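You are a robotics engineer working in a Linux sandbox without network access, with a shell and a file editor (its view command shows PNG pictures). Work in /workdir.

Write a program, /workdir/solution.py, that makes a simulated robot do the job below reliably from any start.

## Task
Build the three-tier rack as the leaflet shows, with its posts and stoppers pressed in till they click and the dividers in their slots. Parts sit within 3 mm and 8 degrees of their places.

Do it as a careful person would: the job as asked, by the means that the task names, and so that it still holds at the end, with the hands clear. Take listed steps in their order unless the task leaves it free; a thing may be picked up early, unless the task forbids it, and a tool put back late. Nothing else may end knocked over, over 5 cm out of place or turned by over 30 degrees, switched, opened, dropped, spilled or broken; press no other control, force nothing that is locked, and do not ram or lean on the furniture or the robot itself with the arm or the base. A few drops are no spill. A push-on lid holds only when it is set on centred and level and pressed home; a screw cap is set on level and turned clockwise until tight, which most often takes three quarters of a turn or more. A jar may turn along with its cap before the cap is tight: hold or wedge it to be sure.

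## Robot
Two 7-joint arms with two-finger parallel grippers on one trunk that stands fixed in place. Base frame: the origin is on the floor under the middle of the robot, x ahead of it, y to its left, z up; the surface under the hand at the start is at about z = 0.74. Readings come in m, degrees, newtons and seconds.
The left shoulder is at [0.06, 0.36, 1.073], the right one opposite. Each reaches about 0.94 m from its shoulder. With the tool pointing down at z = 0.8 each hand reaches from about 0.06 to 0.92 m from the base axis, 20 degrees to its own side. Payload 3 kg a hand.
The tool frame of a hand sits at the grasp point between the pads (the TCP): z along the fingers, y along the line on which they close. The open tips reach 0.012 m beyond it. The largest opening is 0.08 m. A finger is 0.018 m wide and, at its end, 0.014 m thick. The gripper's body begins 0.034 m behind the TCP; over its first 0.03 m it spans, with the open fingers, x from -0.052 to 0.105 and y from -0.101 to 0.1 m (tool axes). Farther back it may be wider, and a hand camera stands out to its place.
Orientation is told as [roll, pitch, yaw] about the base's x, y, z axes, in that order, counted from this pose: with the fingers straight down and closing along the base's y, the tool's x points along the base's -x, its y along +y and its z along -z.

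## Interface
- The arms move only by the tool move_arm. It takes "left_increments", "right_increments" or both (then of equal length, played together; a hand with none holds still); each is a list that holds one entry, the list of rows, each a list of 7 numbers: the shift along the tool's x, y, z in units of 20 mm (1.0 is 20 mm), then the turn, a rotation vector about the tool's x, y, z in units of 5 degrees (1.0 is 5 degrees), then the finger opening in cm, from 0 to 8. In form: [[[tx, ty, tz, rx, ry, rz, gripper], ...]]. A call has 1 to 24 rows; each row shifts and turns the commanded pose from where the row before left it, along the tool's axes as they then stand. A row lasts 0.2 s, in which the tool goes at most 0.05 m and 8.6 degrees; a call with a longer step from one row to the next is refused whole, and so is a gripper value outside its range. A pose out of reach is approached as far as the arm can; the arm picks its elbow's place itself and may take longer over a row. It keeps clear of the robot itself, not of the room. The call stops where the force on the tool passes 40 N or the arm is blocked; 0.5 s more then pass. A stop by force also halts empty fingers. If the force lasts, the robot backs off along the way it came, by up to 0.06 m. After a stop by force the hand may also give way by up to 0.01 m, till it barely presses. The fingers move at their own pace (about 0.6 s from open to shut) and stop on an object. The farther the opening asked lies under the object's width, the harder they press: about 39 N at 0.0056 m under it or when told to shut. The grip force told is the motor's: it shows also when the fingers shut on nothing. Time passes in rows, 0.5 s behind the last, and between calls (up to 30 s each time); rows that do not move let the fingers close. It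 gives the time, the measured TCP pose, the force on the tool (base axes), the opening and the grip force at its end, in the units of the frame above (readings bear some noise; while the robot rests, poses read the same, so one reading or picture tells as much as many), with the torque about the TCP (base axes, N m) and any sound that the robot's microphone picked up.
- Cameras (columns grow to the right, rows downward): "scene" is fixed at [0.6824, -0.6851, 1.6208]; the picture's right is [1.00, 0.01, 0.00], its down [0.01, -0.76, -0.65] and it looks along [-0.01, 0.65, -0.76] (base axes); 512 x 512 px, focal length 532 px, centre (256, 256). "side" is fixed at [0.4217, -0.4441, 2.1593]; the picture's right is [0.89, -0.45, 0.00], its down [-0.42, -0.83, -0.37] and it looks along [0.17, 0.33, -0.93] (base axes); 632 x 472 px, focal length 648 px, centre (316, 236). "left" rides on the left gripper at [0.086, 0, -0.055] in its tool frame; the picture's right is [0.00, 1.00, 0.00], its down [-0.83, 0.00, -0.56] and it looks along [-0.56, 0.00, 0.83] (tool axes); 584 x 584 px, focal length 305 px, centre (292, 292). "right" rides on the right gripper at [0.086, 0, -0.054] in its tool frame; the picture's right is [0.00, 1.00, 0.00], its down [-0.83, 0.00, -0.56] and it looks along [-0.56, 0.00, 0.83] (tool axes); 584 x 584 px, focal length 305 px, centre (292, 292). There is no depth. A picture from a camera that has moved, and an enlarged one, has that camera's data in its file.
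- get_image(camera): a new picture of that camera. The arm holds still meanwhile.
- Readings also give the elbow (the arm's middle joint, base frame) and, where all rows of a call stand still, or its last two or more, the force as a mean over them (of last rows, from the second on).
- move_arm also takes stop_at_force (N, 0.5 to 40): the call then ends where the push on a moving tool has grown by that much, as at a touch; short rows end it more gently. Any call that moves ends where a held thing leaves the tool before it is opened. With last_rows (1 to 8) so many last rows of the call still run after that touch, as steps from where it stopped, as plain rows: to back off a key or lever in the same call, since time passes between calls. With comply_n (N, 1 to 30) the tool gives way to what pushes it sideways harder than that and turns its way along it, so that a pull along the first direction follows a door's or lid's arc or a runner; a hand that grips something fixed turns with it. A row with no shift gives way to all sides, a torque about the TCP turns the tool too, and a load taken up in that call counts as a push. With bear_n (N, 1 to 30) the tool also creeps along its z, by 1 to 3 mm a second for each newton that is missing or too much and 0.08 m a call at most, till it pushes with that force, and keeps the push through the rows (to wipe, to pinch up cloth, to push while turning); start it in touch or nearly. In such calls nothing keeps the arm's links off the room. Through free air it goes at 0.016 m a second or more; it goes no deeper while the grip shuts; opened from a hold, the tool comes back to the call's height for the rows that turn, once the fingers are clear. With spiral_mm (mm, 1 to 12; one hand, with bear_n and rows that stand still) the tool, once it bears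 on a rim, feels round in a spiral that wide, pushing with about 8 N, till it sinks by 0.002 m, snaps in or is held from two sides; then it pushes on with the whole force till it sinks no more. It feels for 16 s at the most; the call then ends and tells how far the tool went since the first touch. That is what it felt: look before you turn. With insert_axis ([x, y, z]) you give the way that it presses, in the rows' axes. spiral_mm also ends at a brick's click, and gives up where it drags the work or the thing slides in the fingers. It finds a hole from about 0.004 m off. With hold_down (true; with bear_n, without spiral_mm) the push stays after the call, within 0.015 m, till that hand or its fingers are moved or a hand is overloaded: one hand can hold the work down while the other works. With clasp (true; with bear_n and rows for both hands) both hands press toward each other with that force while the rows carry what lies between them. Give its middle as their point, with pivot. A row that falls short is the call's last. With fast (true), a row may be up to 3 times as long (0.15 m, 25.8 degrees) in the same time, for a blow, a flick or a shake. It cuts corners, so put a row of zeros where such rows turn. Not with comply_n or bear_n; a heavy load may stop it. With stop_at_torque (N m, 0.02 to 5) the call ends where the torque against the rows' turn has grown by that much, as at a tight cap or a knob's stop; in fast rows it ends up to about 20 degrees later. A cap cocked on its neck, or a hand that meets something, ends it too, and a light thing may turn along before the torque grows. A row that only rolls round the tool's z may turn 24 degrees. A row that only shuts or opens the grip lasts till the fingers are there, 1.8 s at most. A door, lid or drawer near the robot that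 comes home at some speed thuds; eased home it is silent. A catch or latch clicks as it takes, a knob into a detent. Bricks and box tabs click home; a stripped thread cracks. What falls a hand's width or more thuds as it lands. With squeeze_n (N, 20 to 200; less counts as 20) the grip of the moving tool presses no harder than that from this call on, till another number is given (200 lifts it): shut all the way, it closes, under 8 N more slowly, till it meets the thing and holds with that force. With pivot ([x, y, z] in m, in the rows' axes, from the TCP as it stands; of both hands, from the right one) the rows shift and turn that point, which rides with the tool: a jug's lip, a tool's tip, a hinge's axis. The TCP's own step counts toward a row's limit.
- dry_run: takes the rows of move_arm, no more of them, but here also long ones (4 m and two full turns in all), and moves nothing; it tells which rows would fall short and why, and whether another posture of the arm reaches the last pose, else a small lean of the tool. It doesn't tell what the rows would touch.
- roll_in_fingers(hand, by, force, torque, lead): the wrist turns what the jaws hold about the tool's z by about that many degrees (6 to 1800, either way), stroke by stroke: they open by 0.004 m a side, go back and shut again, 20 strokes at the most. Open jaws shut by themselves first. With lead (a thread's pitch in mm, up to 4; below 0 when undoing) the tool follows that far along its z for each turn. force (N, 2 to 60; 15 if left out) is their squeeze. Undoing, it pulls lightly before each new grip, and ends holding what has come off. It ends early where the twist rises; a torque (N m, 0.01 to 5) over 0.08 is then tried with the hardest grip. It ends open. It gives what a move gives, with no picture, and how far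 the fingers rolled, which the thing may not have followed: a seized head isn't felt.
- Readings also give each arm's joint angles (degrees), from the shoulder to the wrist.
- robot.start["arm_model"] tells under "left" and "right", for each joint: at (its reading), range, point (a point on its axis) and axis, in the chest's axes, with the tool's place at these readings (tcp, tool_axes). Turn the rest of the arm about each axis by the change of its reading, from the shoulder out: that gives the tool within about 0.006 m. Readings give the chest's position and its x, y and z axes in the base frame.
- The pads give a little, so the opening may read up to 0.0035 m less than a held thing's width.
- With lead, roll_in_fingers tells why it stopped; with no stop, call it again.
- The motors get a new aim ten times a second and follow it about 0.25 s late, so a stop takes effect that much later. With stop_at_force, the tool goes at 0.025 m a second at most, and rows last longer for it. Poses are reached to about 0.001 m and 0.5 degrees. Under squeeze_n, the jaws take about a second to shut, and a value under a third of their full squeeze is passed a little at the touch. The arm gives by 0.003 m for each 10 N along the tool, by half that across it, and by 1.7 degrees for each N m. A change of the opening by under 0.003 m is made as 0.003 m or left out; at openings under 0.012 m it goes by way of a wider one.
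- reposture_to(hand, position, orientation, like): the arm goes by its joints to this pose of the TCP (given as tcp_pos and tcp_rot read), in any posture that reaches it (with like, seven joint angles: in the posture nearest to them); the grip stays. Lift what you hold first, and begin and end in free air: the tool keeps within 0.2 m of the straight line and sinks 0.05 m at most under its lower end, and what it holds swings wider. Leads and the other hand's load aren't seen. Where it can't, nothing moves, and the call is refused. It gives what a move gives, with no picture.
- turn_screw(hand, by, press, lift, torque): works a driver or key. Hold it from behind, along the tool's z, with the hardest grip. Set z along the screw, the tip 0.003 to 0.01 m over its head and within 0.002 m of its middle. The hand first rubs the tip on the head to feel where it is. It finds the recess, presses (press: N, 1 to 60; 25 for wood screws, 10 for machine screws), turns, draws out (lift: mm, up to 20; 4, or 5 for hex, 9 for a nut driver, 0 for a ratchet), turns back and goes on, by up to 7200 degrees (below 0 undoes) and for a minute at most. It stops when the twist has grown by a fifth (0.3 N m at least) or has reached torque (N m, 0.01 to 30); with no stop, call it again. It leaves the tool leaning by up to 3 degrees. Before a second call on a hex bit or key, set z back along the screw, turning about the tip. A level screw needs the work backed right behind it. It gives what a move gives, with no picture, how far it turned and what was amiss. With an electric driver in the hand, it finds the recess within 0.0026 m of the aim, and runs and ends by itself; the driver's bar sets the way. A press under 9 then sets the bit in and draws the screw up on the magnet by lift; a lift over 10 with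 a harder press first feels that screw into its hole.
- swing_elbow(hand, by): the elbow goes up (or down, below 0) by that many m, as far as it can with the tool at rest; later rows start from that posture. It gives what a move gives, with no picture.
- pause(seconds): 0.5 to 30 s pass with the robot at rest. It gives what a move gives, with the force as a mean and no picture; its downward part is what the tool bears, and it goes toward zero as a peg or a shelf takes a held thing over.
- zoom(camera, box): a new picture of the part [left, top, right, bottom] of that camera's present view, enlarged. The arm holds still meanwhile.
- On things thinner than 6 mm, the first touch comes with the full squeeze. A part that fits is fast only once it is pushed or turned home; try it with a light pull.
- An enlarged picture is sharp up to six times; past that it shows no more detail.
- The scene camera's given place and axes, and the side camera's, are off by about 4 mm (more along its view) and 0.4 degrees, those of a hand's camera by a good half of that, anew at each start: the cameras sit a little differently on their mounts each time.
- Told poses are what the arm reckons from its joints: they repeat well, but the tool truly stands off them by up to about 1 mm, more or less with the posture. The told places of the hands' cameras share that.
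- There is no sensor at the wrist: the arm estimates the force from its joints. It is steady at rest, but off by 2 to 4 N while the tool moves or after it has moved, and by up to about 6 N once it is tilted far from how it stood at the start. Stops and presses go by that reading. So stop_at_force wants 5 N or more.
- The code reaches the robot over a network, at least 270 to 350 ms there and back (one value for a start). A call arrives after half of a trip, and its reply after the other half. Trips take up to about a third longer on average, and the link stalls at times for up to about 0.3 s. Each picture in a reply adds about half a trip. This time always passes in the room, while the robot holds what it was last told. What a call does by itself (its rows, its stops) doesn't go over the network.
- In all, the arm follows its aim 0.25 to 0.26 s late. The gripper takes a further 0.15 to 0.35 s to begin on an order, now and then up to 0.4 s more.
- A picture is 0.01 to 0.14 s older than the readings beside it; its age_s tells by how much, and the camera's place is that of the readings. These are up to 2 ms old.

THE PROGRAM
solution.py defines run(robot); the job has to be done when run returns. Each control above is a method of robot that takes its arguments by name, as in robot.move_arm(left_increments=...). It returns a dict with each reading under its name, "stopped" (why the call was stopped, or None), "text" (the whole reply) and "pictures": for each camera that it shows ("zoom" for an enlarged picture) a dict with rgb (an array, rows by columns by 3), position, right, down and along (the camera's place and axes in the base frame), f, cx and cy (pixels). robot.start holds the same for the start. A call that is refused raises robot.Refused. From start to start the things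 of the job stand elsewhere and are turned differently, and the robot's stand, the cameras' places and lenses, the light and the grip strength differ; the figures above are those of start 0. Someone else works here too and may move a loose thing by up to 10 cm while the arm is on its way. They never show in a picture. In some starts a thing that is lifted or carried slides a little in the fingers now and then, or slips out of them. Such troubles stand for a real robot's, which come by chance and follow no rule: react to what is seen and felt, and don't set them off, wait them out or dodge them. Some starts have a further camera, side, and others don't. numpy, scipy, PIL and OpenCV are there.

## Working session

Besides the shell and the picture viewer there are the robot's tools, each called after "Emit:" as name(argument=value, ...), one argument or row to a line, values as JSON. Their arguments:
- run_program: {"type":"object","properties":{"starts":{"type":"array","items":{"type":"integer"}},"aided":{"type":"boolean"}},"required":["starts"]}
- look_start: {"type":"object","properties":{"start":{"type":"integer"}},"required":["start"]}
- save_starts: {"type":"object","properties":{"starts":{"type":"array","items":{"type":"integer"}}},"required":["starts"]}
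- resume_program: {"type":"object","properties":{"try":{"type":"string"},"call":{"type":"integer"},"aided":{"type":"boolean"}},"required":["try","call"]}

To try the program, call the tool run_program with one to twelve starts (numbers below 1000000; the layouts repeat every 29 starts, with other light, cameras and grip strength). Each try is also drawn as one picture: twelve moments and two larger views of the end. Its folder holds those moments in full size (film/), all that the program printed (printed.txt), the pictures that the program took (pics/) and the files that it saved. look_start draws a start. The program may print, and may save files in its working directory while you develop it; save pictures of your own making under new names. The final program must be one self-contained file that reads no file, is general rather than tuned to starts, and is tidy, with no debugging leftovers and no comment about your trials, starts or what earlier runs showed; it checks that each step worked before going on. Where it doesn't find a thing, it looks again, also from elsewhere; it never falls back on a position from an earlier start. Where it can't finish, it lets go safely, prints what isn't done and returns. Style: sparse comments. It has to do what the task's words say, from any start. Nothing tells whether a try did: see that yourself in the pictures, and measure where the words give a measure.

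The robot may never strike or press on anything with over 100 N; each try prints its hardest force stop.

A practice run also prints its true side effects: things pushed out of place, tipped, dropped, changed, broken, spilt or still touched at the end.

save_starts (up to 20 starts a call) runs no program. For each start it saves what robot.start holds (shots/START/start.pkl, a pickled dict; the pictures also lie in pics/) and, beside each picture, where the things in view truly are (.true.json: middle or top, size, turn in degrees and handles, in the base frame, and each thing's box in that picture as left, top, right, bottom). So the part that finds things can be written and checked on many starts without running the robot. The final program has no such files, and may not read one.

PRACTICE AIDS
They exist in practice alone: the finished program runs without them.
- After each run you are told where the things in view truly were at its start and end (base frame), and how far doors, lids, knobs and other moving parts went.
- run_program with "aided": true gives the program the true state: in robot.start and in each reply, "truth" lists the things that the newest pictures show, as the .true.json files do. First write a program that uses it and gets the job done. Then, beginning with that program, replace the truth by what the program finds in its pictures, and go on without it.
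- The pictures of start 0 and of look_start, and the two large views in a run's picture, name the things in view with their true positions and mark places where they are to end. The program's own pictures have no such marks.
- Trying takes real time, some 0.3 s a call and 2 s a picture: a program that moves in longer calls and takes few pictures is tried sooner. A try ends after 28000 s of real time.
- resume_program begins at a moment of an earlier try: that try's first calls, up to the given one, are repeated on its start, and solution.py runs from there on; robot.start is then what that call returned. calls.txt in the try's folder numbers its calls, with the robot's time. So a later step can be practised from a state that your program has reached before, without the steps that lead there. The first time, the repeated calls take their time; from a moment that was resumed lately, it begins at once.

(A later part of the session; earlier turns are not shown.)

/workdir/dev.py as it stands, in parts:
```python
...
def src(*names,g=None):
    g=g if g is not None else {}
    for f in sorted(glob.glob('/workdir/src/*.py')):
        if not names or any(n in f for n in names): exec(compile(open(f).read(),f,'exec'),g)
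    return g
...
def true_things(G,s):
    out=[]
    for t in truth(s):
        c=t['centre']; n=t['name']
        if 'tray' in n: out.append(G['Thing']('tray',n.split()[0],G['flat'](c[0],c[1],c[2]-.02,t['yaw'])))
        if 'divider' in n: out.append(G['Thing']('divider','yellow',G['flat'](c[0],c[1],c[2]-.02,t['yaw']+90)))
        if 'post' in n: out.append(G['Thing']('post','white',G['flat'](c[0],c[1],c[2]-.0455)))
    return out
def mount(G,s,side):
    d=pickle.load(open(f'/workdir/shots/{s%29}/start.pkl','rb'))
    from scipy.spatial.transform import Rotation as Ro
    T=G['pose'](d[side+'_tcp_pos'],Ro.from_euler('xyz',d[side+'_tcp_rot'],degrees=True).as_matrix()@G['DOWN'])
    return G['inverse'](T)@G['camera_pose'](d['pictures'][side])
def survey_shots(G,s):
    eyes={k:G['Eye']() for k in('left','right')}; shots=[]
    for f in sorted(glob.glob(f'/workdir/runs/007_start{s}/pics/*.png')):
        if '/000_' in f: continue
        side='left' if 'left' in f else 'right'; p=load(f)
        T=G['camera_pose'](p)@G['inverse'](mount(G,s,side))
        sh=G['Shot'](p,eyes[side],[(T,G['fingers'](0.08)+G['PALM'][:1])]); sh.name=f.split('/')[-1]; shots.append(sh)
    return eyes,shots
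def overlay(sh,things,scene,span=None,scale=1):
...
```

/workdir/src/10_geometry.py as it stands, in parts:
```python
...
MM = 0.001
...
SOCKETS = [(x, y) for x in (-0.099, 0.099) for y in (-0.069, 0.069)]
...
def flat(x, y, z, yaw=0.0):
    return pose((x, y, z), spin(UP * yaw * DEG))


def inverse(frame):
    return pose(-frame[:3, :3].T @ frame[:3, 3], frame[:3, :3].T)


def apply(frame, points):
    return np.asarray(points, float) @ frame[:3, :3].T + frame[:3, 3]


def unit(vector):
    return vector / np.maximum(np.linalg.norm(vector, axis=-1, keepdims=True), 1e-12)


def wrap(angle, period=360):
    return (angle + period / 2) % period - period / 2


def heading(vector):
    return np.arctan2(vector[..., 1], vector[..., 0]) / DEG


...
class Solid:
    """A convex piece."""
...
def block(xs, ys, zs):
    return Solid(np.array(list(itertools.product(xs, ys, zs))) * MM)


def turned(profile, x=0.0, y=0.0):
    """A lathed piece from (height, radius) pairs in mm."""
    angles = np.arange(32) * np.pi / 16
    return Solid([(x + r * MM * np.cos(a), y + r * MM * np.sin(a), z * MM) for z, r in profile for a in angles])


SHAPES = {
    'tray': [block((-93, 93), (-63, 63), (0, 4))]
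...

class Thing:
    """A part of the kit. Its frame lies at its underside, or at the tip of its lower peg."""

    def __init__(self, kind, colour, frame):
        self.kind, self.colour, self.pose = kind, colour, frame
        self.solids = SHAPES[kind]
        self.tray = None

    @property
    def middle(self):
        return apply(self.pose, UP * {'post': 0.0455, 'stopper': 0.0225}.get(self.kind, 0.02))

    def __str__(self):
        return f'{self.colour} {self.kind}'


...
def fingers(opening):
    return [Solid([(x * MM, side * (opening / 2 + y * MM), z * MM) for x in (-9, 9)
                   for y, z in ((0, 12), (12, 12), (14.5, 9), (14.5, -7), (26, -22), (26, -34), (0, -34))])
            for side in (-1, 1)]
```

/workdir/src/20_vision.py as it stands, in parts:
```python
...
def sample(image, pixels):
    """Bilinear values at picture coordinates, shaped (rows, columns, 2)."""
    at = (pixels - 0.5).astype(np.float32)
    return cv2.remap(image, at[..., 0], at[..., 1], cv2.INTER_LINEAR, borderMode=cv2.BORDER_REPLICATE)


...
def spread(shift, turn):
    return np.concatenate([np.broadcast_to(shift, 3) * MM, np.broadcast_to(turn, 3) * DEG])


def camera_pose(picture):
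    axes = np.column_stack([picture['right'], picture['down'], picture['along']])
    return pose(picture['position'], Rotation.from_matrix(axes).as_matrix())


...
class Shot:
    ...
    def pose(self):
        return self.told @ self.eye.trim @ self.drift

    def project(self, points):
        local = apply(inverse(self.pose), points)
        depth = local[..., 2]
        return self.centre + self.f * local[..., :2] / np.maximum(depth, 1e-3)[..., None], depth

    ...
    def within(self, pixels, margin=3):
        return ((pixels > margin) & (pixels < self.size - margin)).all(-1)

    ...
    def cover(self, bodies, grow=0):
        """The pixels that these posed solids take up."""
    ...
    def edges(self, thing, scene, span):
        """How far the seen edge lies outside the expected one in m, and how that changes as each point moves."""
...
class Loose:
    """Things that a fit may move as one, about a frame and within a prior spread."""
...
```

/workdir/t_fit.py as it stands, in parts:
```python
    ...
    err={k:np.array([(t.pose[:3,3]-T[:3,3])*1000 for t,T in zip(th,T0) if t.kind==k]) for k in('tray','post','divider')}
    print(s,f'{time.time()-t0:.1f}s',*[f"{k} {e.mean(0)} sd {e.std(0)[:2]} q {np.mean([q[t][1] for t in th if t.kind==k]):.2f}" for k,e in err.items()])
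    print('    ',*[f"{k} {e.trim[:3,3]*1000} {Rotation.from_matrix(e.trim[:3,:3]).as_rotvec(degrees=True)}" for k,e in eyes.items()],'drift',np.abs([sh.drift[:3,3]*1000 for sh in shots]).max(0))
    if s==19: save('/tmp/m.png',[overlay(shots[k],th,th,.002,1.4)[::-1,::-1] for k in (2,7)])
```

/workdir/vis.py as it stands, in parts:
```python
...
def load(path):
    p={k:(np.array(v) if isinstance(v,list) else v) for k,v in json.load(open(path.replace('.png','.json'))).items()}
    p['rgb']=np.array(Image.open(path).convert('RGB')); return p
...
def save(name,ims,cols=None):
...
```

View /tmp/m.png

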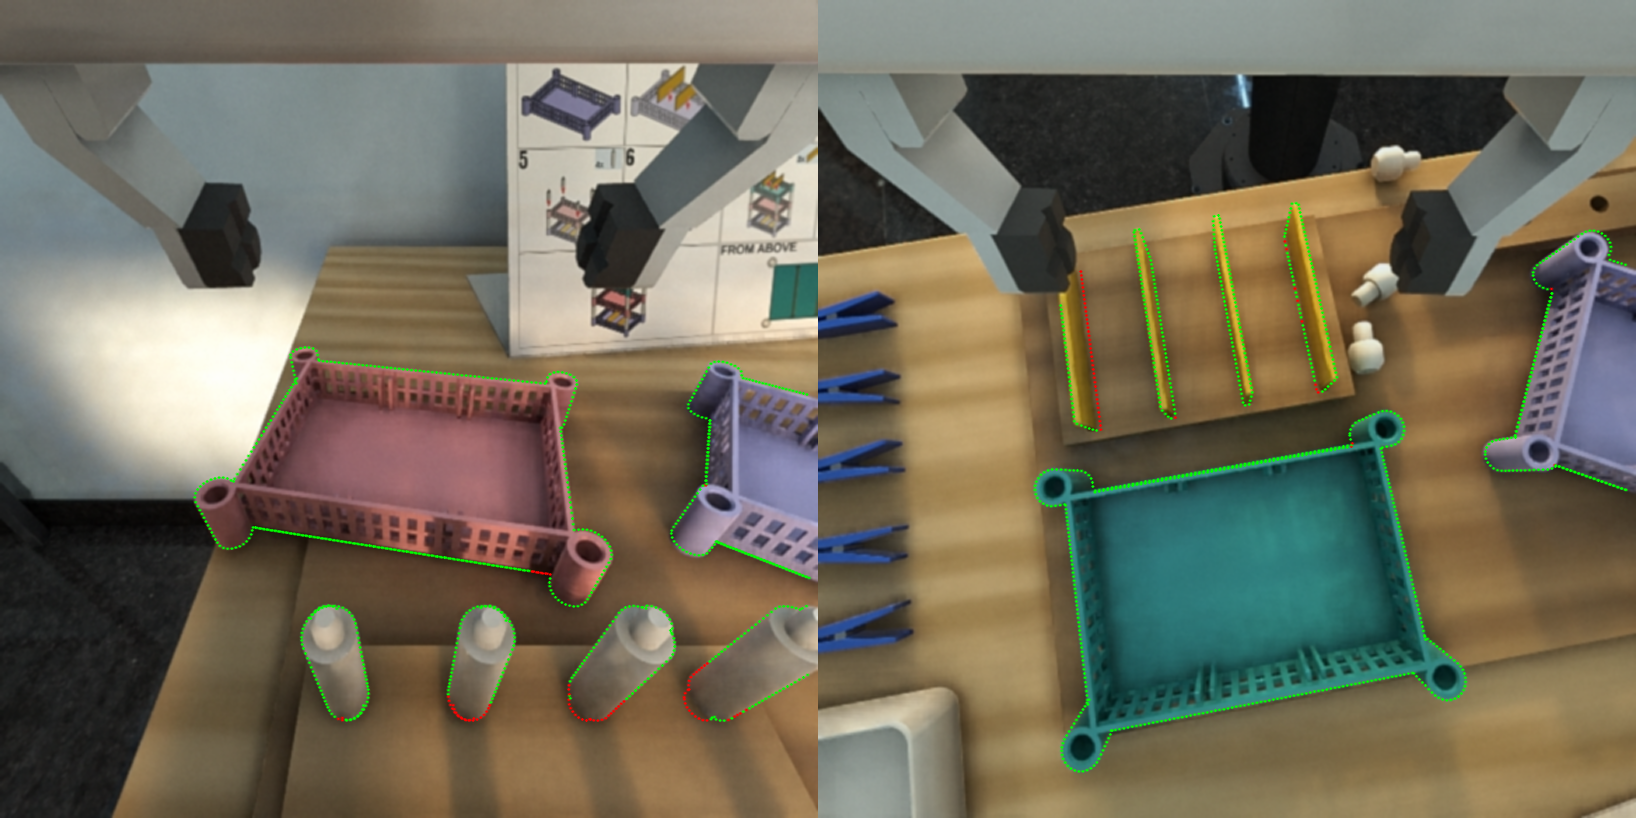

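```bash
cd /workdir && cat > t_res.py <<'EOF'
from dev import *
import time,sys,collections
G=src('10_','20_'); globals().update(G)
np.set_printoptions(precision=2,suppress=True,linewidth=170)
R=collections.defaultdict(list)
for s in (23,4,13,17,19,21,22,28):
    eyes,shots=survey_shots(G,s); th=true_things(G,s); T0=[t.pose.copy() for t in th]
    fx=[]
    for k,sol in(('divider',block((-67,67),(-105,105),(0,15.5))),('post',block((-45,45),(-101,101),(0,15.5)))):
        c=np.mean([t.pose[:3,3] for t in th if t.kind==k],0); y=wrap(heading([t for t in th if t.kind=='divider'][0].pose[:3,0]),180)
        h=Thing('tray','wood',flat(c[0],c[1],BOARD,y)); h.solids=[sol]; fx.append(h)
    groups=[Loose([t],pose(t.middle),spread((10,10,.3 if t.kind=='tray' else 3),(0.05,0.05,5 if t.kind!='post' else 0))) for t in th]
    q=fit(shots,th+fx,groups,(8,4,2,1.5),{sh:spread(.4,.04) for sh in shots},spread(2.5,.25))
    err={k:np.array([(t.pose[:3,3]-T[:3,3])*1000 for t,T in zip(th,T0) if t.kind==k]) for k in('tray','post','divider')}
    print(s,*[f"{k} {e.mean(0)} sd {e.std(0)[:2]} q {np.mean([q[t][1] for t in th if t.kind==k]):.2f}" for k,e in err.items()])
    print('    ',*[f"{k} {e.trim[:3,3]*1000} {Rotation.from_matrix(e.trim[:3,:3]).as_rotvec(degrees=True)}" for k,e in eyes.items()],'drift',np.abs([sh.drift[:3,3]*1000 for sh in shots]).max(0))
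    for sh in shots:
        for t in th:
            P,A,off,gr=sh.edges(t,th+fx,.002)
            L=apply(inverse(t.pose),P)*1000
            for l,o,g in zip(L,off,gr):
                if not np.isfinite(o) or g>0.0011: continue
                if t.kind=='tray':
                    key=('socket' if abs(l[0])>88 and abs(l[1])>58 else 'long' if abs(l[1])>62.9 else 'short'),('bottom' if l[2]<.1 else 'top' if l[2]>39.9 else 'side')
                elif t.kind=='post': key=('post','body' if l[2]<78.9 else 'shoulder' if l[2]<79.1 else 'peg' if l[2]<88.1 else 'tip')
                else: key=('div','top' if l[2]>39.9 and abs(l[0])<59.4 else 'end')
                R[key].append(o*1000)
for k in sorted(R): print(k,len(R[k]),np.percentile(R[k],[10,25,50,75,90]))
EOF
python t_res.py
```

```text
23 tray [ 0.72 -0.67  0.11] sd [0.2  0.64] q 0.77 post [ 0.37  0.14 -0.65] sd [0.07 0.16] q 0.92 divider [ 0.23 -1.5  -2.89] sd [0.13 0.23] q 0.96
     left [-0.4  -3.13 -2.79] [ 0.11 -0.02 -0.12] right [-3.06 -2.18  1.66] [ 0.11  0.1  -0.08] drift [1.06 1.08 0.58]
4 tray [ 0.35 -0.09  0.07] sd [0.28 1.25] q 0.80 post [-0.67  1.32 -0.22] sd [0.35 0.39] q 0.82 divider [-0.43 -1.54 -2.6 ] sd [0.22 0.26] q 0.91
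     left [-1.87 -2.58 -0.14] [-0.09  0.    0.16] right [-2.26 -2.84  0.34] [-0.21 -0.05  0.2 ] drift [1.17 1.04 0.71]
13 tray [ 0.57 -0.63  0.06] sd [0.01 1.33] q 0.81 post [-0.11  0.75 -0.38] sd [0.27 0.33] q 0.92 divider [-0.21 -1.89 -2.6 ] sd [0.28 0.27] q 0.96
     left [-1.9   0.18 -2.13] [-0.01  0.14  0.02] right [-0.99 -2.84  2.76] [-0.26  0.2  -0.11] drift [1.16 0.73 0.45]
17 tray [ 1.41 -0.55  0.13] sd [0.73 1.15] q 0.81 post [ 0.15  0.23 -0.78] sd [0.28 0.33] q 0.94 divider [ 1.28 -1.06 -2.44] sd [0.32 0.15] q 0.94
     left [-0.09 -4.22  2.4 ] [ 0.04  0.15 -0.16] right [ 2.14 -1.31  2.12] [0.09 0.11 0.06] drift [1.05 0.91 0.77]
19 tray [ 0.64 -0.18  0.05] sd [0.09 1.17] q 0.81 post [ 0.17  0.9  -0.55] sd [0.26 0.32] q 0.85 divider [-0.2  -1.43 -3.1 ] sd [0.1  0.26] q 0.96
     left [ 1.15 -2.29 -0.83] [-0.01  0.11 -0.  ] right [ 0.5  -1.28 -2.39] [-0.06  0.05 -0.2 ] drift [1.08 0.55 0.74]
21 tray [0.24 0.17 0.04] sd [0.41 1.15] q 0.80 post [-0.66  1.31  0.2 ] sd [0.14 0.21] q 0.92 divider [-0.43 -0.98 -2.72] sd [0.04 0.3 ] q 0.94
     left [-0.48 -3.44  0.54] [-0.05  0.14 -0.16] right [-2.53 -2.04  4.62] [-0.13 -0.09 -0.29] drift [0.79 0.92 0.57]
22 tray [ 0.54 -0.32  0.06] sd [0.28 0.86] q 0.80 post [ 0.01  0.53 -0.35] sd [0.08 0.1 ] q 0.93 divider [-0.05 -1.04 -2.86] sd [0.1  0.28] q 0.95
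     left [-1.75 -0.36 -4.36] [0.   0.08 0.03] right [ 1.02 -3.15  3.03] [0.08 0.19 0.05] drift [1.01 0.53 0.42]
28 tray [ 1.36 -1.01  0.09] sd [0.56 1.05] q 0.83 post [ 0.65  0.44 -0.87] sd [0.25 0.33] q 0.95 divider [ 1.03 -1.92 -2.56] sd [0.33 0.21] q 0.96
     left [ 0.9  -1.56  0.06] [-0.27  0.1  -0.28] right [-0.82 -0.91  0.27] [-0.3  -0.19 -0.02] drift [0.94 0.73 0.73]
('div', 'end') 997 [-1.16 -0.4  -0.03  0.24  0.48]
('div', 'top') 4972 [-0.24 -0.11 -0.01  0.07  0.16]
('long', 'bottom') 3838 [-1.32 -1.04 -0.3  -0.11  0.03]
('long', 'side') 567 [0.21 0.84 0.99 1.25 1.38]
('long', 'top') 6872 [-0.45 -0.18 -0.07  0.01  0.08]
('post', 'body') 5199 [-0.21  0.04  0.17  0.29  0.39]
('post', 'peg') 960 [-0.19 -0.08  0.05  0.29  0.7 ]
('post', 'shoulder') 1786 [-0.15 -0.05  0.04  0.16  0.49]
('post', 'tip') 353 [-0.18 -0.11 -0.04  0.03  0.13]
('short', 'bottom') 3815 [-1.23 -0.73 -0.32 -0.14 -0.  ]
('short', 'top') 3604 [-0.35 -0.21 -0.1  -0.02  0.05]
('socket', 'bottom') 1767 [-0.74 -0.17  0.29  1.14  1.68]
('socket', 'side') 2871 [-1.02 -0.3   0.06  0.41  0.71]
('socket', 'top') 3578 [-1.37 -0.51 -0.2  -0.03  0.12]
```

```bash
cd /workdir && cat > t_z.py <<'EOF'
from dev import *
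G=src('10_','20_'); globals().update(G)
np.set_printoptions(precision=2,suppress=True,linewidth=170)
eye=Eye(); shots={}
M=mount(G,23,'right')
for n in ('003_right','010_right','016_right','022_right','028_right','004_zoom','011_zoom','012_zoom','023_zoom','024_zoom','029_zoom'):
    p=load(f'runs/004_start23/pics/{n}.png'); T=camera_pose(p)@inverse(M)
    shots[n]=Shot(p,eye,[(T,fingers(.08)+PALM[:1])],None if 'right' in n else shots['003_right'].wood)
th=[t for t in true_things(G,23) if t.kind!='post']
h=Thing('tray','wood',flat(.627,-.318,BOARD,0)); h.solids=[block((-67,67),(-105,105),(0,15.5))]
groups=[Loose([t],pose(t.middle),spread((10,10,.3 if t.kind=='tray' else 3),(0.05,0.05,5))) for t in th]
q=fit(list(shots.values()),th+[h],groups,(8,4,2,1.5),{sh:spread(.4,.04) for sh in shots.values()},spread(2.5,.25))
print(eye.trim[:3,3]*1000,[(str(t),t.pose[:3,3]*1000,round(q[t][1],2)) for t in th])
save('/tmp/m.png',[overlay(shots[k],th,th+[h],.002,.9)[::-1,::-1] for k in ('004_zoom','011_zoom','010_right','023_zoom','024_zoom','022_right')],3)
EOF
python t_z.py
```

```text
[-2.35 -1.18  2.22] [('lavender tray', array([745.03, -49.98, 749.35]), 0.73), ('pink tray', array([783.12, 217.58, 748.66]), 0.84), ('teal tray', array([ 790.93, -314.96,  749.2 ]), 0.73), ('yellow divider', array([ 626.89, -240.29,  746.69]), 0.99), ('yellow divider', array([ 626.96, -292.35,  746.88]), 0.99), ('yellow divider', array([ 627.02, -344.13,  747.29]), 0.98), ('yellow divider', array([ 627.12, -396.05,  747.65]), 0.97)]
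```

View /tmp/m.png

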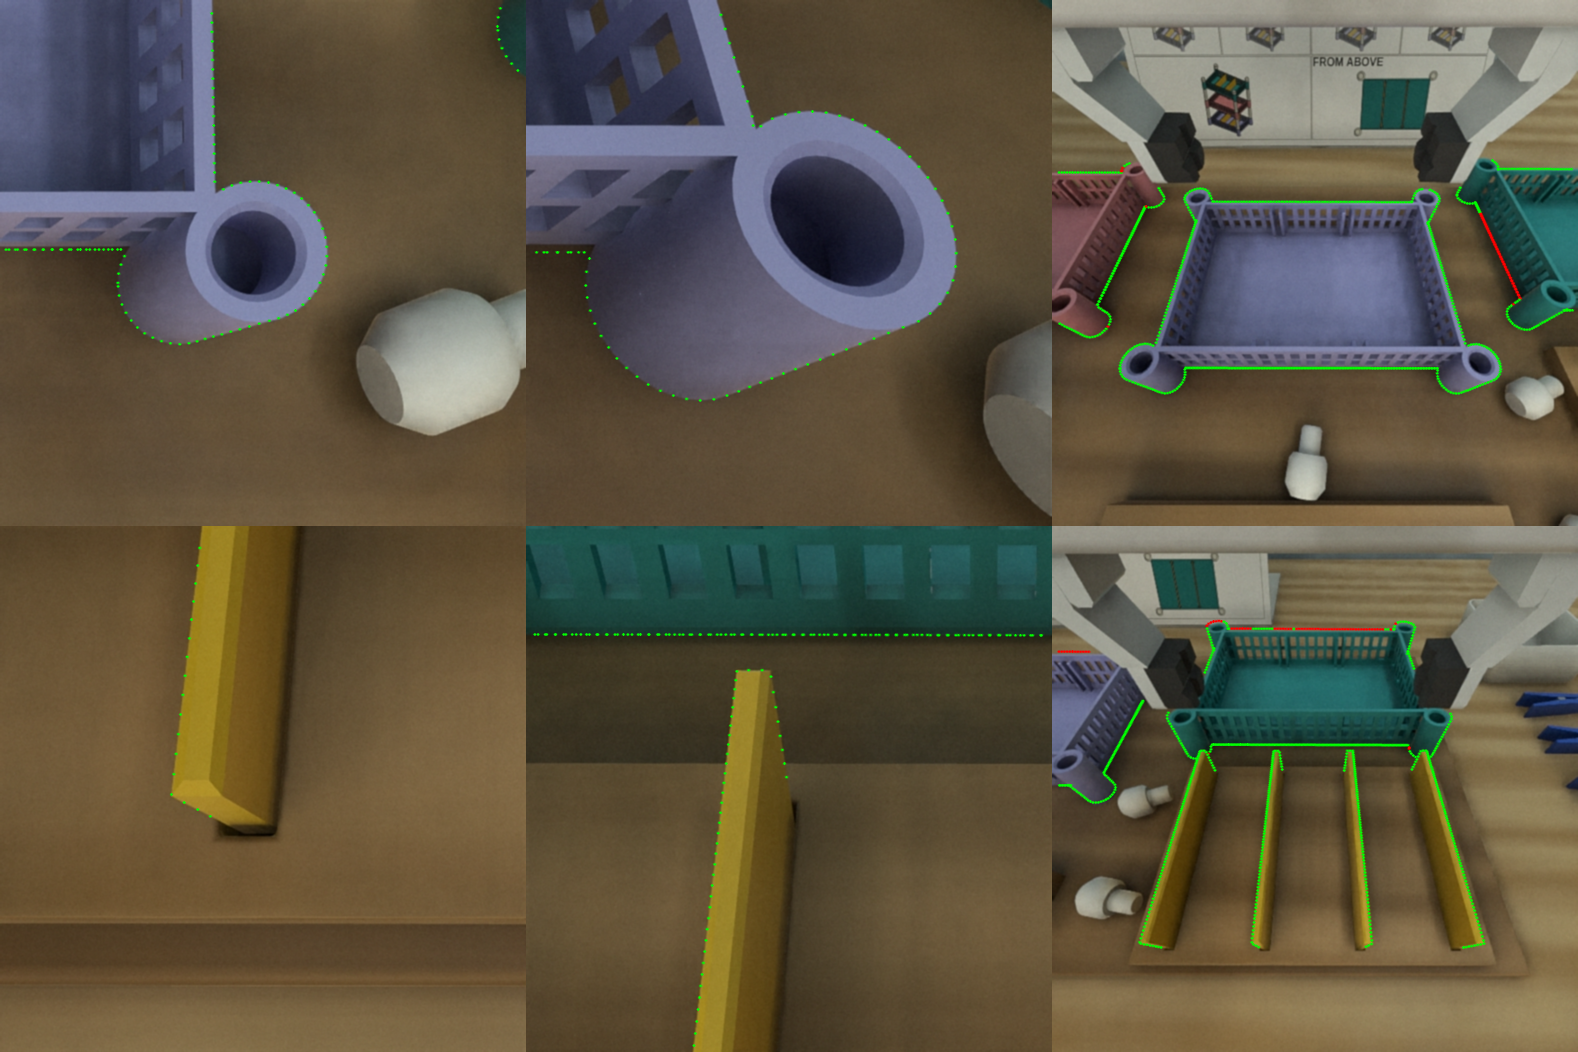

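```bash
cd /workdir && cat > t_shape.py <<'EOF'
from dev import *
G=src('10_','20_'); globals().update(G)
np.set_printoptions(precision=2,suppress=True,linewidth=170)
names='sx sy r wx wy wb wt sb st dl dt dh pr pshoulder bias'.split()
val=np.array([99,69,10.5,93,63,0,40,0,40,59.5,2,40,9,79,0.])
def build(v):
    sx,sy,r,wx,wy,wb,wt,sb,st,dl,dt,dh,pr,ps,_=v
    SHAPES['tray'][:]=[block((-wx+.5,wx-.5),(-wy+.5,wy-.5),(wb+.5,4))]+[block((-wx,wx),(s*60,s*wy),(wb,wt)) for s in(-1,1)]+[block((s*90,s*wx),(-wy,wy),(wb,wt)) for s in(-1,1)]+[turned([(sb,r),(st,r)],a*sx*MM,b*sy*MM) for a in(-1,1) for b in(-1,1)]
    c=1
    SHAPES['divider'][:]=[Solid(np.array([(a*(dl-i),b*(dt-j),dh/2+d*(dh/2-k)) for a in(-1,1) for b in(-1,1) for d in(-1,1) for i,j,k in((0,0,c),(c,c,0))])*MM)]
    SHAPES['post'][1]=turned([(14,pr),(ps,pr)])
sets=[]
for s in (23,4,13,17,19,21,22,28,-1):
    if s<0:
        s=23; eye=Eye(); shots=[]; M=mount(G,23,'right'); eyes={'right':eye}
        for n in ('003_right','010_right','016_right','022_right','028_right','004_zoom','005_zoom','011_zoom','012_zoom','023_zoom','024_zoom','029_zoom'):
            p=load(f'runs/004_start23/pics/{n}.png'); T=camera_pose(p)@inverse(M)
            shots.append(Shot(p,eye,[(T,fingers(.08)+PALM[:1])],None if 'right' in n else shots[0].wood))
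    else: eyes,shots=survey_shots(G,s)
    th=true_things(G,s); fx=[]
    for k,sol in(('divider',block((-67,67),(-105,105),(0,15.5))),('post',block((-45,45),(-101,101),(0,15.5)))):
        c=np.mean([t.pose[:3,3] for t in th if t.kind==k],0); y=wrap(heading([t for t in th if t.kind=='divider'][0].pose[:3,0]),180)
        h=Thing('tray','wood',flat(c[0],c[1],BOARD,y)); h.solids=[sol]; fx.append(h)
    sets.append((s,eyes,shots,th,fx,[t.pose.copy() for t in th]))
for it in range(4):
    build(val); H=np.eye(len(val))*1.0/2**2; b=np.zeros(len(val)); Q=[]
    for s,eyes,shots,th,fx,T0 in sets:
        for t,T in zip(th,T0): t.pose=T.copy()
        for sh in shots: sh.drift=np.eye(4); sh.eye.trim=np.eye(4)
        groups=[Loose([t],pose(t.middle),spread((10,10,.1),(0.02,0.02,5 if t.kind!='post' else 0))) for t in th]
        q=fit(shots,th+fx,groups,(8,4,2),{sh:spread(.5,.04) for sh in shots},spread(2.5,.25))
        Q.append([np.mean([q[t][1] for t in th if t.kind==k]) for k in('tray','post','divider')])
        own=[*th,*shots,*eyes.values()]; col={id(o):len(val)+6*k for k,o in enumerate(own)}; N=len(val)+6*len(own)
        sig=np.concatenate([np.ones(len(val))*1e3]+[g.sigma+1e-7 for g in groups]+[spread(.5,.04)]*len(shots)+[spread(2.5,.25)]*len(eyes))
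        A=np.diag(1/sig**2); B=np.zeros(N)
        for sh in shots:
            for t in th:
                P,ac,off,gr=sh.edges(t,th+fx,.002); ok=np.isfinite(off)
                if ok.sum()<4: continue
                P,ac,off,gr=P[ok],ac[ok],off[ok],gr[ok]
                L=apply(inverse(t.pose),P)*1000; a=ac@t.pose[:3,:3]; J=np.zeros((len(P),N)); sg=np.sign(L)
                if t.kind=='tray':
                    d=L[:,:2]-sg[:,:2]*val[:2]; so=np.abs(np.linalg.norm(d,axis=1)-val[2])<.1; lo=~so&(np.abs(np.abs(L[:,1])-val[4])<.05); shh=~so&~lo
                    bot=L[:,2]<2.5; top=L[:,2]>38
                    J[:,0]=so*a[:,0]*sg[:,0]; J[:,1]=so*a[:,1]*sg[:,1]; J[:,2]=so*(a[:,:2]*unit(d)).sum(1)
                    J[:,3]=shh*a[:,0]*sg[:,0]; J[:,4]=lo*a[:,1]*sg[:,1]; J[:,5]=~so*bot*a[:,2]; J[:,6]=~so*top*a[:,2]; J[:,7]=so*bot*a[:,2]; J[:,8]=so*top*a[:,2]
                elif t.kind=='divider':
                    J[:,9]=a[:,0]*sg[:,0]*(np.abs(L[:,0])>val[9]-1.1); J[:,10]=a[:,1]*sg[:,1]; J[:,11]=a[:,2]*(L[:,2]>val[11]-1.1)
                else:
                    body=np.linalg.norm(L[:,:2],axis=1)>8; J[:,12]=body*(a[:,:2]*unit(L[:,:2])).sum(1); J[:,13]=body*(L[:,2]>val[13]-.1)*a[:,2]
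                J[:,14]=gr*1000
                J[:,:len(val)]*=MM
                lev=lambda F:np.hstack([ac@F[:3,:3],np.cross(P-F[:3,3],ac)@F[:3,:3]])
                J[:,col[id(t)]:][:,:6]=lev(pose(t.middle))
                for o in(sh,sh.eye): J[:,col[id(o)]:][:,:6]=-lev(sh.pose)
                nz=np.hypot(.12e-3,.35*gr); w=min(1,50/len(P))/nz**2/(1+(off/(3*nz))**2)
                A+=J.T@(J*w[:,None]); B+=J.T@(off*w)
        n=len(val); K=np.linalg.solve(A[n:,n:],np.column_stack([A[n:,:n],B[n:]]))
        H+=A[:n,:n]-A[:n,n:]@K[:,:n]; b+=B[:n]-A[:n,n:]@K[:,n]
    d=np.linalg.solve(H,b); bias=d[-1]; val=val+d; val[-1]=0
    print(np.mean(Q,0),dict(zip(names,val.round(2).tolist())),'bias px',round(bias,2))
for s,eyes,shots,th,fx,T0 in sets:
    err={k:np.array([(t.pose[:3,3]-T[:3,3])*1000 for t,T in zip(th,T0) if t.kind==k]) for k in('tray','post','divider')}
    print(s,*[f"{k} {e.mean(0)[:2]} sd {e.std(0)[:2]}" for k,e in err.items()],*[f"{k} {e.trim[:3,3]*1000}" for k,e in eyes.items()])
EOF
python t_shape.py
```

```text
[0.82 0.83 0.95] {'sx': 99.0, 'sy': 69.01, 'r': 10.41, 'wx': 92.68, 'wy': 62.64, 'wb': 1.3, 'wt': 40.4, 'sb': -0.14, 'st': 39.7, 'dl': 59.43, 'dt': 1.83, 'dh': 40.0, 'pr': 9.06, 'pshoulder': 79.07, 'bias': 0.0} bias px 0.01
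[0.89 0.83 0.95] {'sx': 98.69, 'sy': 68.79, 'r': 10.36, 'wx': 92.3, 'wy': 62.34, 'wb': 1.84, 'wt': 40.75, 'sb': 0.15, 'st': 39.9, 'dl': 59.25, 'dt': 1.78, 'dh': 40.02, 'pr': 9.03, 'pshoulder': 79.16, 'bias': 0.0} bias px 0.02
[0.89 0.83 0.95] {'sx': 98.37, 'sy': 68.55, 'r': 10.31, 'wx': 91.94, 'wy': 62.08, 'wb': 2.22, 'wt': 41.05, 'sb': 0.52, 'st': 40.13, 'dl': 59.07, 'dt': 1.75, 'dh': 40.13, 'pr': 9.0, 'pshoulder': 79.23, 'bias': 0.0} bias px 0.03
[0.89 0.83 0.95] {'sx': 98.23, 'sy': 68.45, 'r': 10.29, 'wx': 91.84, 'wy': 62.13, 'wb': 3.22, 'wt': 41.29, 'sb': 0.97, 'st': 40.51, 'dl': 58.98, 'dt': 1.75, 'dh': 40.41, 'pr': 8.99, 'pshoulder': 79.3, 'bias': 0.0} bias px 0.03
23 tray [-0.68 -0.63] sd [0.18 1.26] post [ 0.58 -2.  ] sd [0.19 0.33] divider [0.19 1.2 ] sd [0.08 0.35] left [-0.97 -1.85 -0.82] right [-1.79 -1.29  3.67]
4 tray [-0.83  0.09] sd [0.69 1.38] post [ 0.12 -1.51] sd [0.31 0.35] divider [0.39 1.23] sd [0.28 0.34] left [-2.14 -1.68  2.37] right [-1.53 -1.08  2.75]
13 tray [-0.76 -0.39] sd [0.19 0.97] post [ 0.45 -1.62] sd [0.26 0.34] divider [0.13 1.25] sd [0.29 0.38] left [-2.22  1.23  0.13] right [-0.28 -1.91  5.17]
17 tray [ 0.38 -0.36] sd [0.3  1.48] post [ 1.03 -2.09] sd [0.28 0.37] divider [1.77 1.62] sd [0.32 0.37] left [-0.21 -2.58  4.96] right [ 2.81 -0.35  4.13]
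19 tray [-0.6  -0.22] sd [0.25 1.42] post [ 0.61 -1.57] sd [0.14 0.24] divider [0.27 1.73] sd [0.06 0.4 ] left [ 0.9  -1.07  1.57] right [ 1.49 -0.23 -0.04]
21 tray [-1.19  0.4 ] sd [0.13 1.36] post [-0.26 -1.37] sd [0.12 0.26] divider [-0.03  1.56] sd [0.06 0.31] left [-0.8  -2.72  2.99] right [-1.98 -0.4   6.88]
22 tray [-0.58 -0.03] sd [0.25 1.5 ] post [ 0.61 -1.83] sd [0.16 0.38] divider [0.59 1.5 ] sd [0.11 0.38] left [-2.15  0.54 -2.36] right [ 1.49 -2.12  5.18]
28 tray [-0.22 -1.05] sd [0.34 1.26] post [ 0.83 -2.2 ] sd [0.29 0.45] divider [0.87 0.81] sd [0.25 0.4 ] left [ 0.97 -0.01  2.18] right [0.22 0.02 2.47]
23 tray [-1.7  -1.14] sd [0.22 1.42] post [ 0.05 -0.92] sd [0.26 1.69] divider [-0.38  0.95] sd [0.02 0.35] right [-2.43 -1.85  2.88]
```

```bash
cd /workdir && sed -i 's|H=np.eye(len(val))\*1.0/2\*\*2|H=np.diag([1e9,1e9,1e9,.25,.25,.25,.25,1e9,1e9,.25,.25,1e9,.25,.25,.25])|; s/for it in range(4)/for it in range(3)/' t_shape.py && python t_shape.py
```

```text
[0.82 0.83 0.95] {'sx': 99.0, 'sy': 69.0, 'r': 10.5, 'wx': 92.72, 'wy': 62.67, 'wb': 1.39, 'wt': 40.64, 'sb': 0.0, 'st': 40.0, 'dl': 59.49, 'dt': 1.86, 'dh': 40.0, 'pr': 9.09, 'pshoulder': 79.05, 'bias': 0.0} bias px -0.02
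[0.89 0.83 0.95] {'sx': 99.0, 'sy': 69.0, 'r': 10.5, 'wx': 92.55, 'wy': 62.5, 'wb': 1.57, 'wt': 40.93, 'sb': 0.0, 'st': 40.0, 'dl': 59.48, 'dt': 1.83, 'dh': 40.0, 'pr': 9.1, 'pshoulder': 79.06, 'bias': 0.0} bias px -0.03
[0.89 0.82 0.95] {'sx': 99.0, 'sy': 69.0, 'r': 10.5, 'wx': 92.47, 'wy': 62.42, 'wb': 1.54, 'wt': 41.06, 'sb': 0.0, 'st': 40.0, 'dl': 59.47, 'dt': 1.81, 'dh': 40.0, 'pr': 9.1, 'pshoulder': 79.06, 'bias': 0.0} bias px -0.03
23 tray [ 0.04 -0.7 ] sd [0.11 0.05] post [ 0.39 -0.56] sd [0.09 0.03] divider [-0.05 -0.4 ] sd [0.07 0.03] left [-0.45 -2.08 -2.64] right [-2.41 -1.47  1.84]
4 tray [-0.3  -0.05] sd [0.39 0.2 ] post [-0.52 -0.01] sd [0.3  0.26] divider [-0.1  -0.28] sd [0.28 0.03] left [-2.03 -2.27  0.36] right [-1.85 -1.24  1.  ]
13 tray [-0.12 -0.61] sd [0.14 0.41] post [-0.04 -0.27] sd [0.25 0.21] divider [-0.19 -0.56] sd [0.25 0.  ] left [-2.1   0.67 -1.86] right [-0.61 -2.1   3.28]
17 tray [ 0.84 -0.46] sd [0.47 0.06] post [ 0.4  -0.72] sd [0.24 0.16] divider [1.2  0.13] sd [0.35 0.06] left [-0.18 -3.2   3.04] right [ 2.48 -0.47  2.41]
19 tray [-0.05 -0.22] sd [0.14 0.1 ] post [ 0.13 -0.28] sd [0.14 0.13] divider [-0.09 -0.01] sd [0.12 0.06] left [ 0.87 -1.66 -0.42] right [ 1.13 -0.21 -1.87]
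21 tray [-0.42  0.2 ] sd [0.16 0.04] post [-0.6   0.15] sd [0.09 0.12] divider [-0.3   0.09] sd [0.05 0.03] left [-0.76 -3.43  1.04] right [-2.25 -0.68  5.07]
22 tray [-0.06 -0.25] sd [0.03 0.14] post [ 0.1  -0.37] sd [0.03 0.03] divider [ 0.11 -0.08] sd [0.14 0.05] left [-1.85  0.02 -4.21] right [ 1.23 -2.32  3.39]
28 tray [ 0.59 -1.01] sd [0.33 0.14] post [ 0.57 -0.56] sd [0.24 0.28] divider [ 0.67 -0.7 ] sd [0.25 0.06] left [ 0.82 -0.54  0.16] right [-0.21 -0.09  0.61]
23 tray [-0.27 -0.33] sd [0.07 0.16] post [ 0.12 -0.29] sd [0.23 0.69] divider [-0.17 -0.07] sd [0.01 0.06] right [-2.37 -1.26  1.87]
```

```bash
cd /workdir && python - <<'EOF'
s=open('t_shape.py').read()
s=s.replace("pshoulder bias'","pshoulder inset bias'").replace("9,79,0.])","9,79,0,0.])").replace("pr,ps,_=v","pr,ps,ins,_=v")
s=s.replace("block((-wx+.5,wx-.5),(-wy+.5,wy-.5),(wb+.5,4))]+[block((-wx,wx),(s*60,s*wy),(wb,wt)) for s in(-1,1)]+[block((s*90,s*wx),(-wy,wy),(wb,wt)) for s in(-1,1)]",
 "Solid(np.array([(a*(wx-i),b*(wy-i),z) for a in(-1,1) for b in(-1,1) for i,z in((ins,wb),(0,wt))])*MM)]")
s=s.replace("lo=~so&(np.abs(np.abs(L[:,1])-val[4])<.05)","lo=~so&(np.abs(L[:,0])<88)").replace("J[:,14]=gr*1000","J[:,15]=gr*1000")
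s=s.replace("J[:,8]=so*top*a[:,2]","J[:,8]=so*top*a[:,2]; J[:,14]=-(J[:,3]+J[:,4])*bot").replace(".25,.25,.25])",".25,.25,.25,.25])")
open('t_shape.py','w').write(s)
EOF
python t_shape.py | cut -c1-330; python - <<'EOF'
from vis import *
ims=[np.array(Image.open(f'runs/006_start23/pics/{n}').convert('RGB'))[::-1,::-1] for n in sorted(__import__('os').listdir('runs/006_start23/pics')) if n.endswith('png') and n[:3] in('025','031','032','048','050','055','056','077')]
save('/tmp/m.png',[cv2.resize(i,None,fx=.7,fy=.7,interpolation=cv2.INTER_AREA) for i in ims],4)
EOF
```

```text
[0.8  0.83 0.95] {'sx': 99.0, 'sy': 69.0, 'r': 10.5, 'wx': 92.96, 'wy': 62.98, 'wb': 1.22, 'wt': 40.24, 'sb': 0.0, 'st': 40.0, 'dl': 59.5, 'dt': 1.88, 'dh': 40.0, 'pr': 9.1, 'pshoulder': 79.03, 'inset': 0.72, 'bias': 0.0} bias px -0.04
[0.92 0.83 0.95] {'sx': 99.0, 'sy': 69.0, 'r': 10.5, 'wx': 92.94, 'wy': 62.97, 'wb': 1.46, 'wt': 40.29, 'sb': 0.0, 'st': 40.0, 'dl': 59.5, 'dt': 1.85, 'dh': 40.0, 'pr': 9.11, 'pshoulder': 79.05, 'inset': 0.83, 'bias': 0.0} bias px -0.04
[0.92 0.82 0.95] {'sx': 99.0, 'sy': 69.0, 'r': 10.5, 'wx': 92.94, 'wy': 62.97, 'wb': 1.45, 'wt': 40.3, 'sb': 0.0, 'st': 40.0, 'dl': 59.5, 'dt': 1.84, 'dh': 40.0, 'pr': 9.11, 'pshoulder': 79.05, 'inset': 0.89, 'bias': 0.0} bias px -0.04
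23 tray [ 0.15 -0.7 ] sd [0.13 0.07] post [ 0.36 -0.42] sd [0.09 0.05] divider [-0.1  -0.51] sd [0.08 0.02] left [-0.46 -1.94 -2.8 ] right [-2.42 -1.18  1.62]
4 tray [-0.16 -0.05] sd [0.35 0.25] post [-0.61  0.14] sd [0.3  0.26] divider [-0.07 -0.46] sd [0.26 0.01] left [-2.12 -2.21  0.18] right [-1.91 -1.05  0.74]
13 tray [ 0.01 -0.6 ] sd [0.16 0.54] post [-0.06 -0.14] sd [0.25 0.22] divider [-0.22 -0.74] sd [0.25 0.03] left [-2.12  0.73 -2.01] right [-0.59 -1.83  3.  ]
17 tray [ 0.92 -0.48] sd [0.51 0.14] post [ 0.35 -0.59] sd [0.24 0.17] divider [ 1.16 -0.03] sd [0.33 0.05] left [-0.24 -3.01  2.85] right [ 2.5  -0.28  2.24]
19 tray [ 0.04 -0.23] sd [0.12 0.09] post [ 0.03 -0.21] sd [0.14 0.16] divider [-0.06 -0.14] sd [0.12 0.04] left [ 0.8  -1.52 -0.61] right [ 1.12  0.08 -2.04]
21 tray [-0.29  0.19] sd [0.2  0.17] post [-0.66  0.27] sd [0.1  0.15] divider [-0.31 -0.08] sd [0.04 0.05] left [-0.81 -3.26  0.85] right [-2.34 -0.54  4.85]
22 tray [ 0.08 -0.27] sd [0.02 0.09] post [ 0.04 -0.19] sd [0.03 0.03] divider [ 0.03 -0.29] sd [0.12 0.03] left [-1.9   0.27 -4.36] right [ 1.18 -2.25  3.09]
28 tray [ 0.71 -1.  ] sd [0.31 0.21] post [ 0.51 -0.46] sd [0.23 0.28] divider [ 0.65 -0.8 ] sd [0.22 0.03] left [ 0.83 -0.43 -0.01] right [-0.26  0.28  0.44]
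23 tray [-0.16 -0.22] sd [0.09 0.16] post [ 0.08 -0.24] sd [0.18 0.59] divider [-0.13 -0.17] sd [0.04 0.08] right [-2.4  -1.14  1.85]
```

View /tmp/m.png

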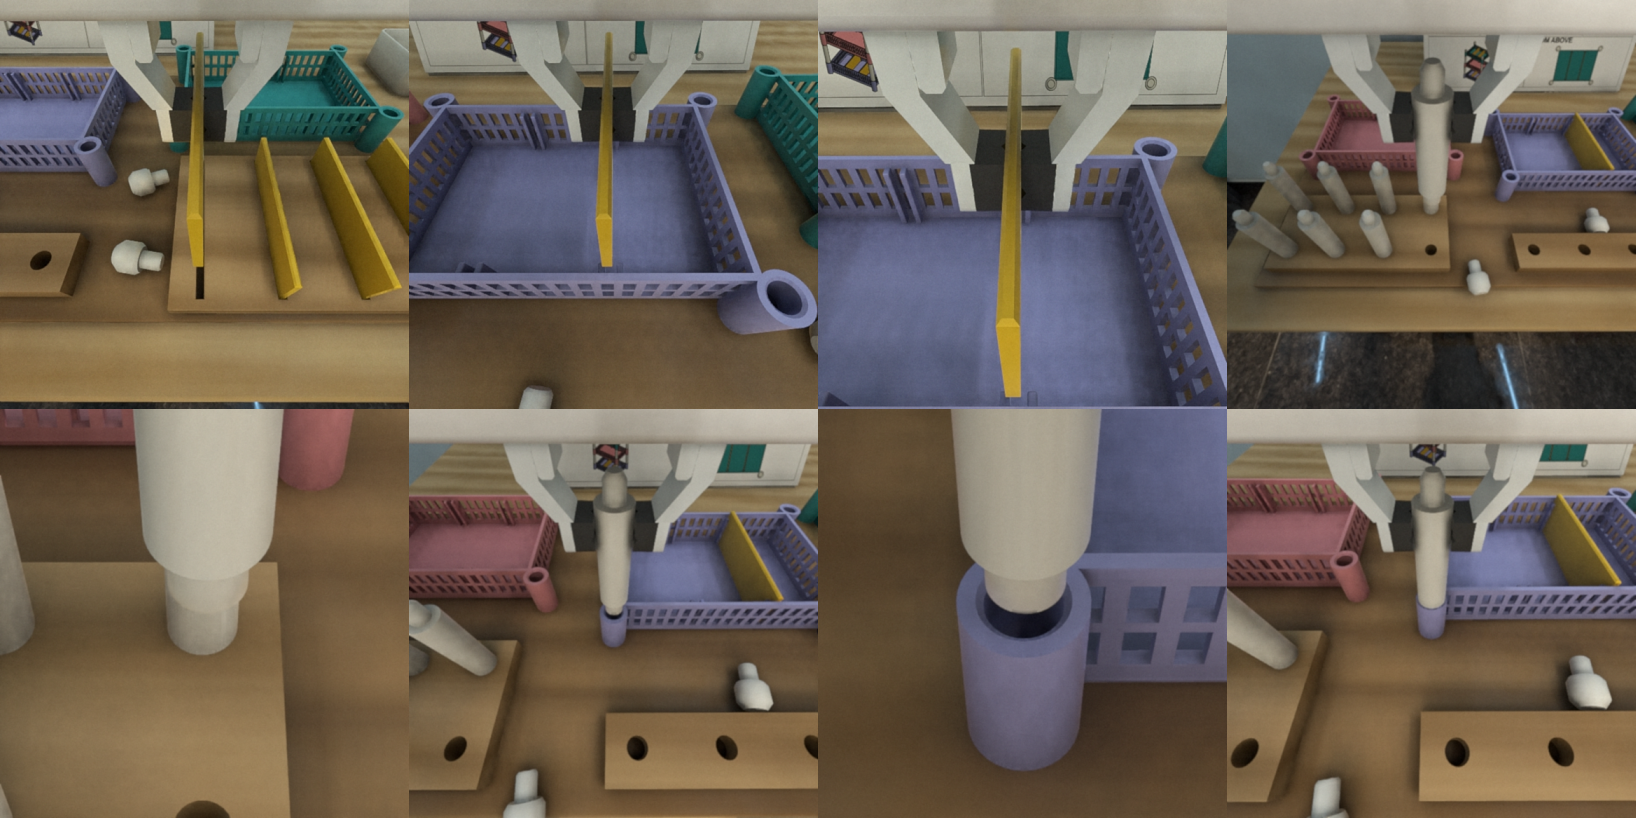

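```bash
cd /workdir && python - <<'EOF'
s=open('src/10_geometry.py').read()
a=s.index("SHAPES = {"); b=s.index("class Thing")
s=s[:a]+'''def wall(along, across, side):
    corners = [(end * (along - inset), side * (across - inset - thick), z) for end in (-1, 1) for thick in (0, 3)
               for inset, z in ((0.9, 1.5), (0, 40.2))]
    return Solid(np.array(corners)[:, [0, 1, 2] if along > across else [1, 0, 2]] * MM)


SHAPES = {
    'tray': [block((-89, 89), (-59, 59), (1, 4))]
            + [wall(*size, side) for size in ((93, 63), (63, 93)) for side in (-1, 1)]
            + [turned([(0, 10.5), (40, 10.5)], x, y) for x, y in SOCKETS],
    'divider': [Solid([np.array([a * (59.5 - cut), b * (1.9 - cut), 20 + c * (19 + cut)]) * MM
                       for a, b, c in itertools.product((-1, 1), repeat=3) for cut in (0, 1)])],
    'post': [turned([(0, 4.5), (1.5, 6), (14, 6)]), turned([(14, 9), (79, 9)]), turned([(79, 5), (88, 5), (91, 3)])],
    'stopper': [turned([(0, 4.5), (1.5, 6), (14, 6)]), turned([(14, 8), (17, 11), (28.5, 11), (33, 7)])],
}


'''+s[b:]
open('src/10_geometry.py','w').write(s)
EOF
cat > t_fix.py <<'EOF'
from dev import *
G=src('10_','20_'); globals().update(G)
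s=23
eyes,shots=survey_shots(G,s); th=true_things(G,s)
groups=[Loose([t],pose(t.middle),spread((.5,.5,.1),(0.02,0.02,1))) for t in th if t.kind=='tray']
q=fit(shots,th,groups,(8,4,2),{sh:spread(.5,.04) for sh in shots},spread(2.5,.25))
def rect(z,x0,x1,y0,y1,res):
    X,Y=np.meshgrid(np.arange(x1,x0,-res),np.arange(y1,y0,-res),indexing='ij'); P=np.dstack([X,Y,X*0+z]); ims=[]
    for sh in shots:
        px,d=sh.project(P); im=sample(sh.rgb,px)*100/sh.wood[2]; m=sh.within(px)&(sample(sh.cover(sh.hands,6),px)==0)
        im[~m]=np.nan; ims.append(im)
    im=np.clip(np.nan_to_num(np.nanmedian(ims,0))*1.3,0,255).astype(np.uint8); ov=im.copy()
    for x in np.arange(np.ceil(x0*50)/50,x1,.02): r=int((x1-x)/res); cv2.line(ov,(0,r),(2000,r),(0,255,255),1); cv2.putText(im,f'{x:.2f}',(0,r),0,.4,(255,255,255))
    for y in np.arange(np.ceil(y0*50)/50,y1,.02): c=int((y1-y)/res); cv2.line(ov,(c,0),(c,2000),(0,255,255),1); cv2.putText(im,f'{y*100:.0f}',(c,10),0,.4,(255,255,255))
    return cv2.addWeighted(im,.85,ov,.15,0)
a=rect(.7645,.54,.72,-.48,.40,.00055); b=rect(.749,.47,1.0,-.6,.52,.0007)
W=max(a.shape[1],b.shape[1]); Image.fromarray(np.vstack([np.pad(i,((0,4),(0,W-i.shape[1]),(0,0))) for i in(a,b)])).save('/tmp/m.png')
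EOF
python t_fix.py 2>/dev/null
```

```text
(no output)
```

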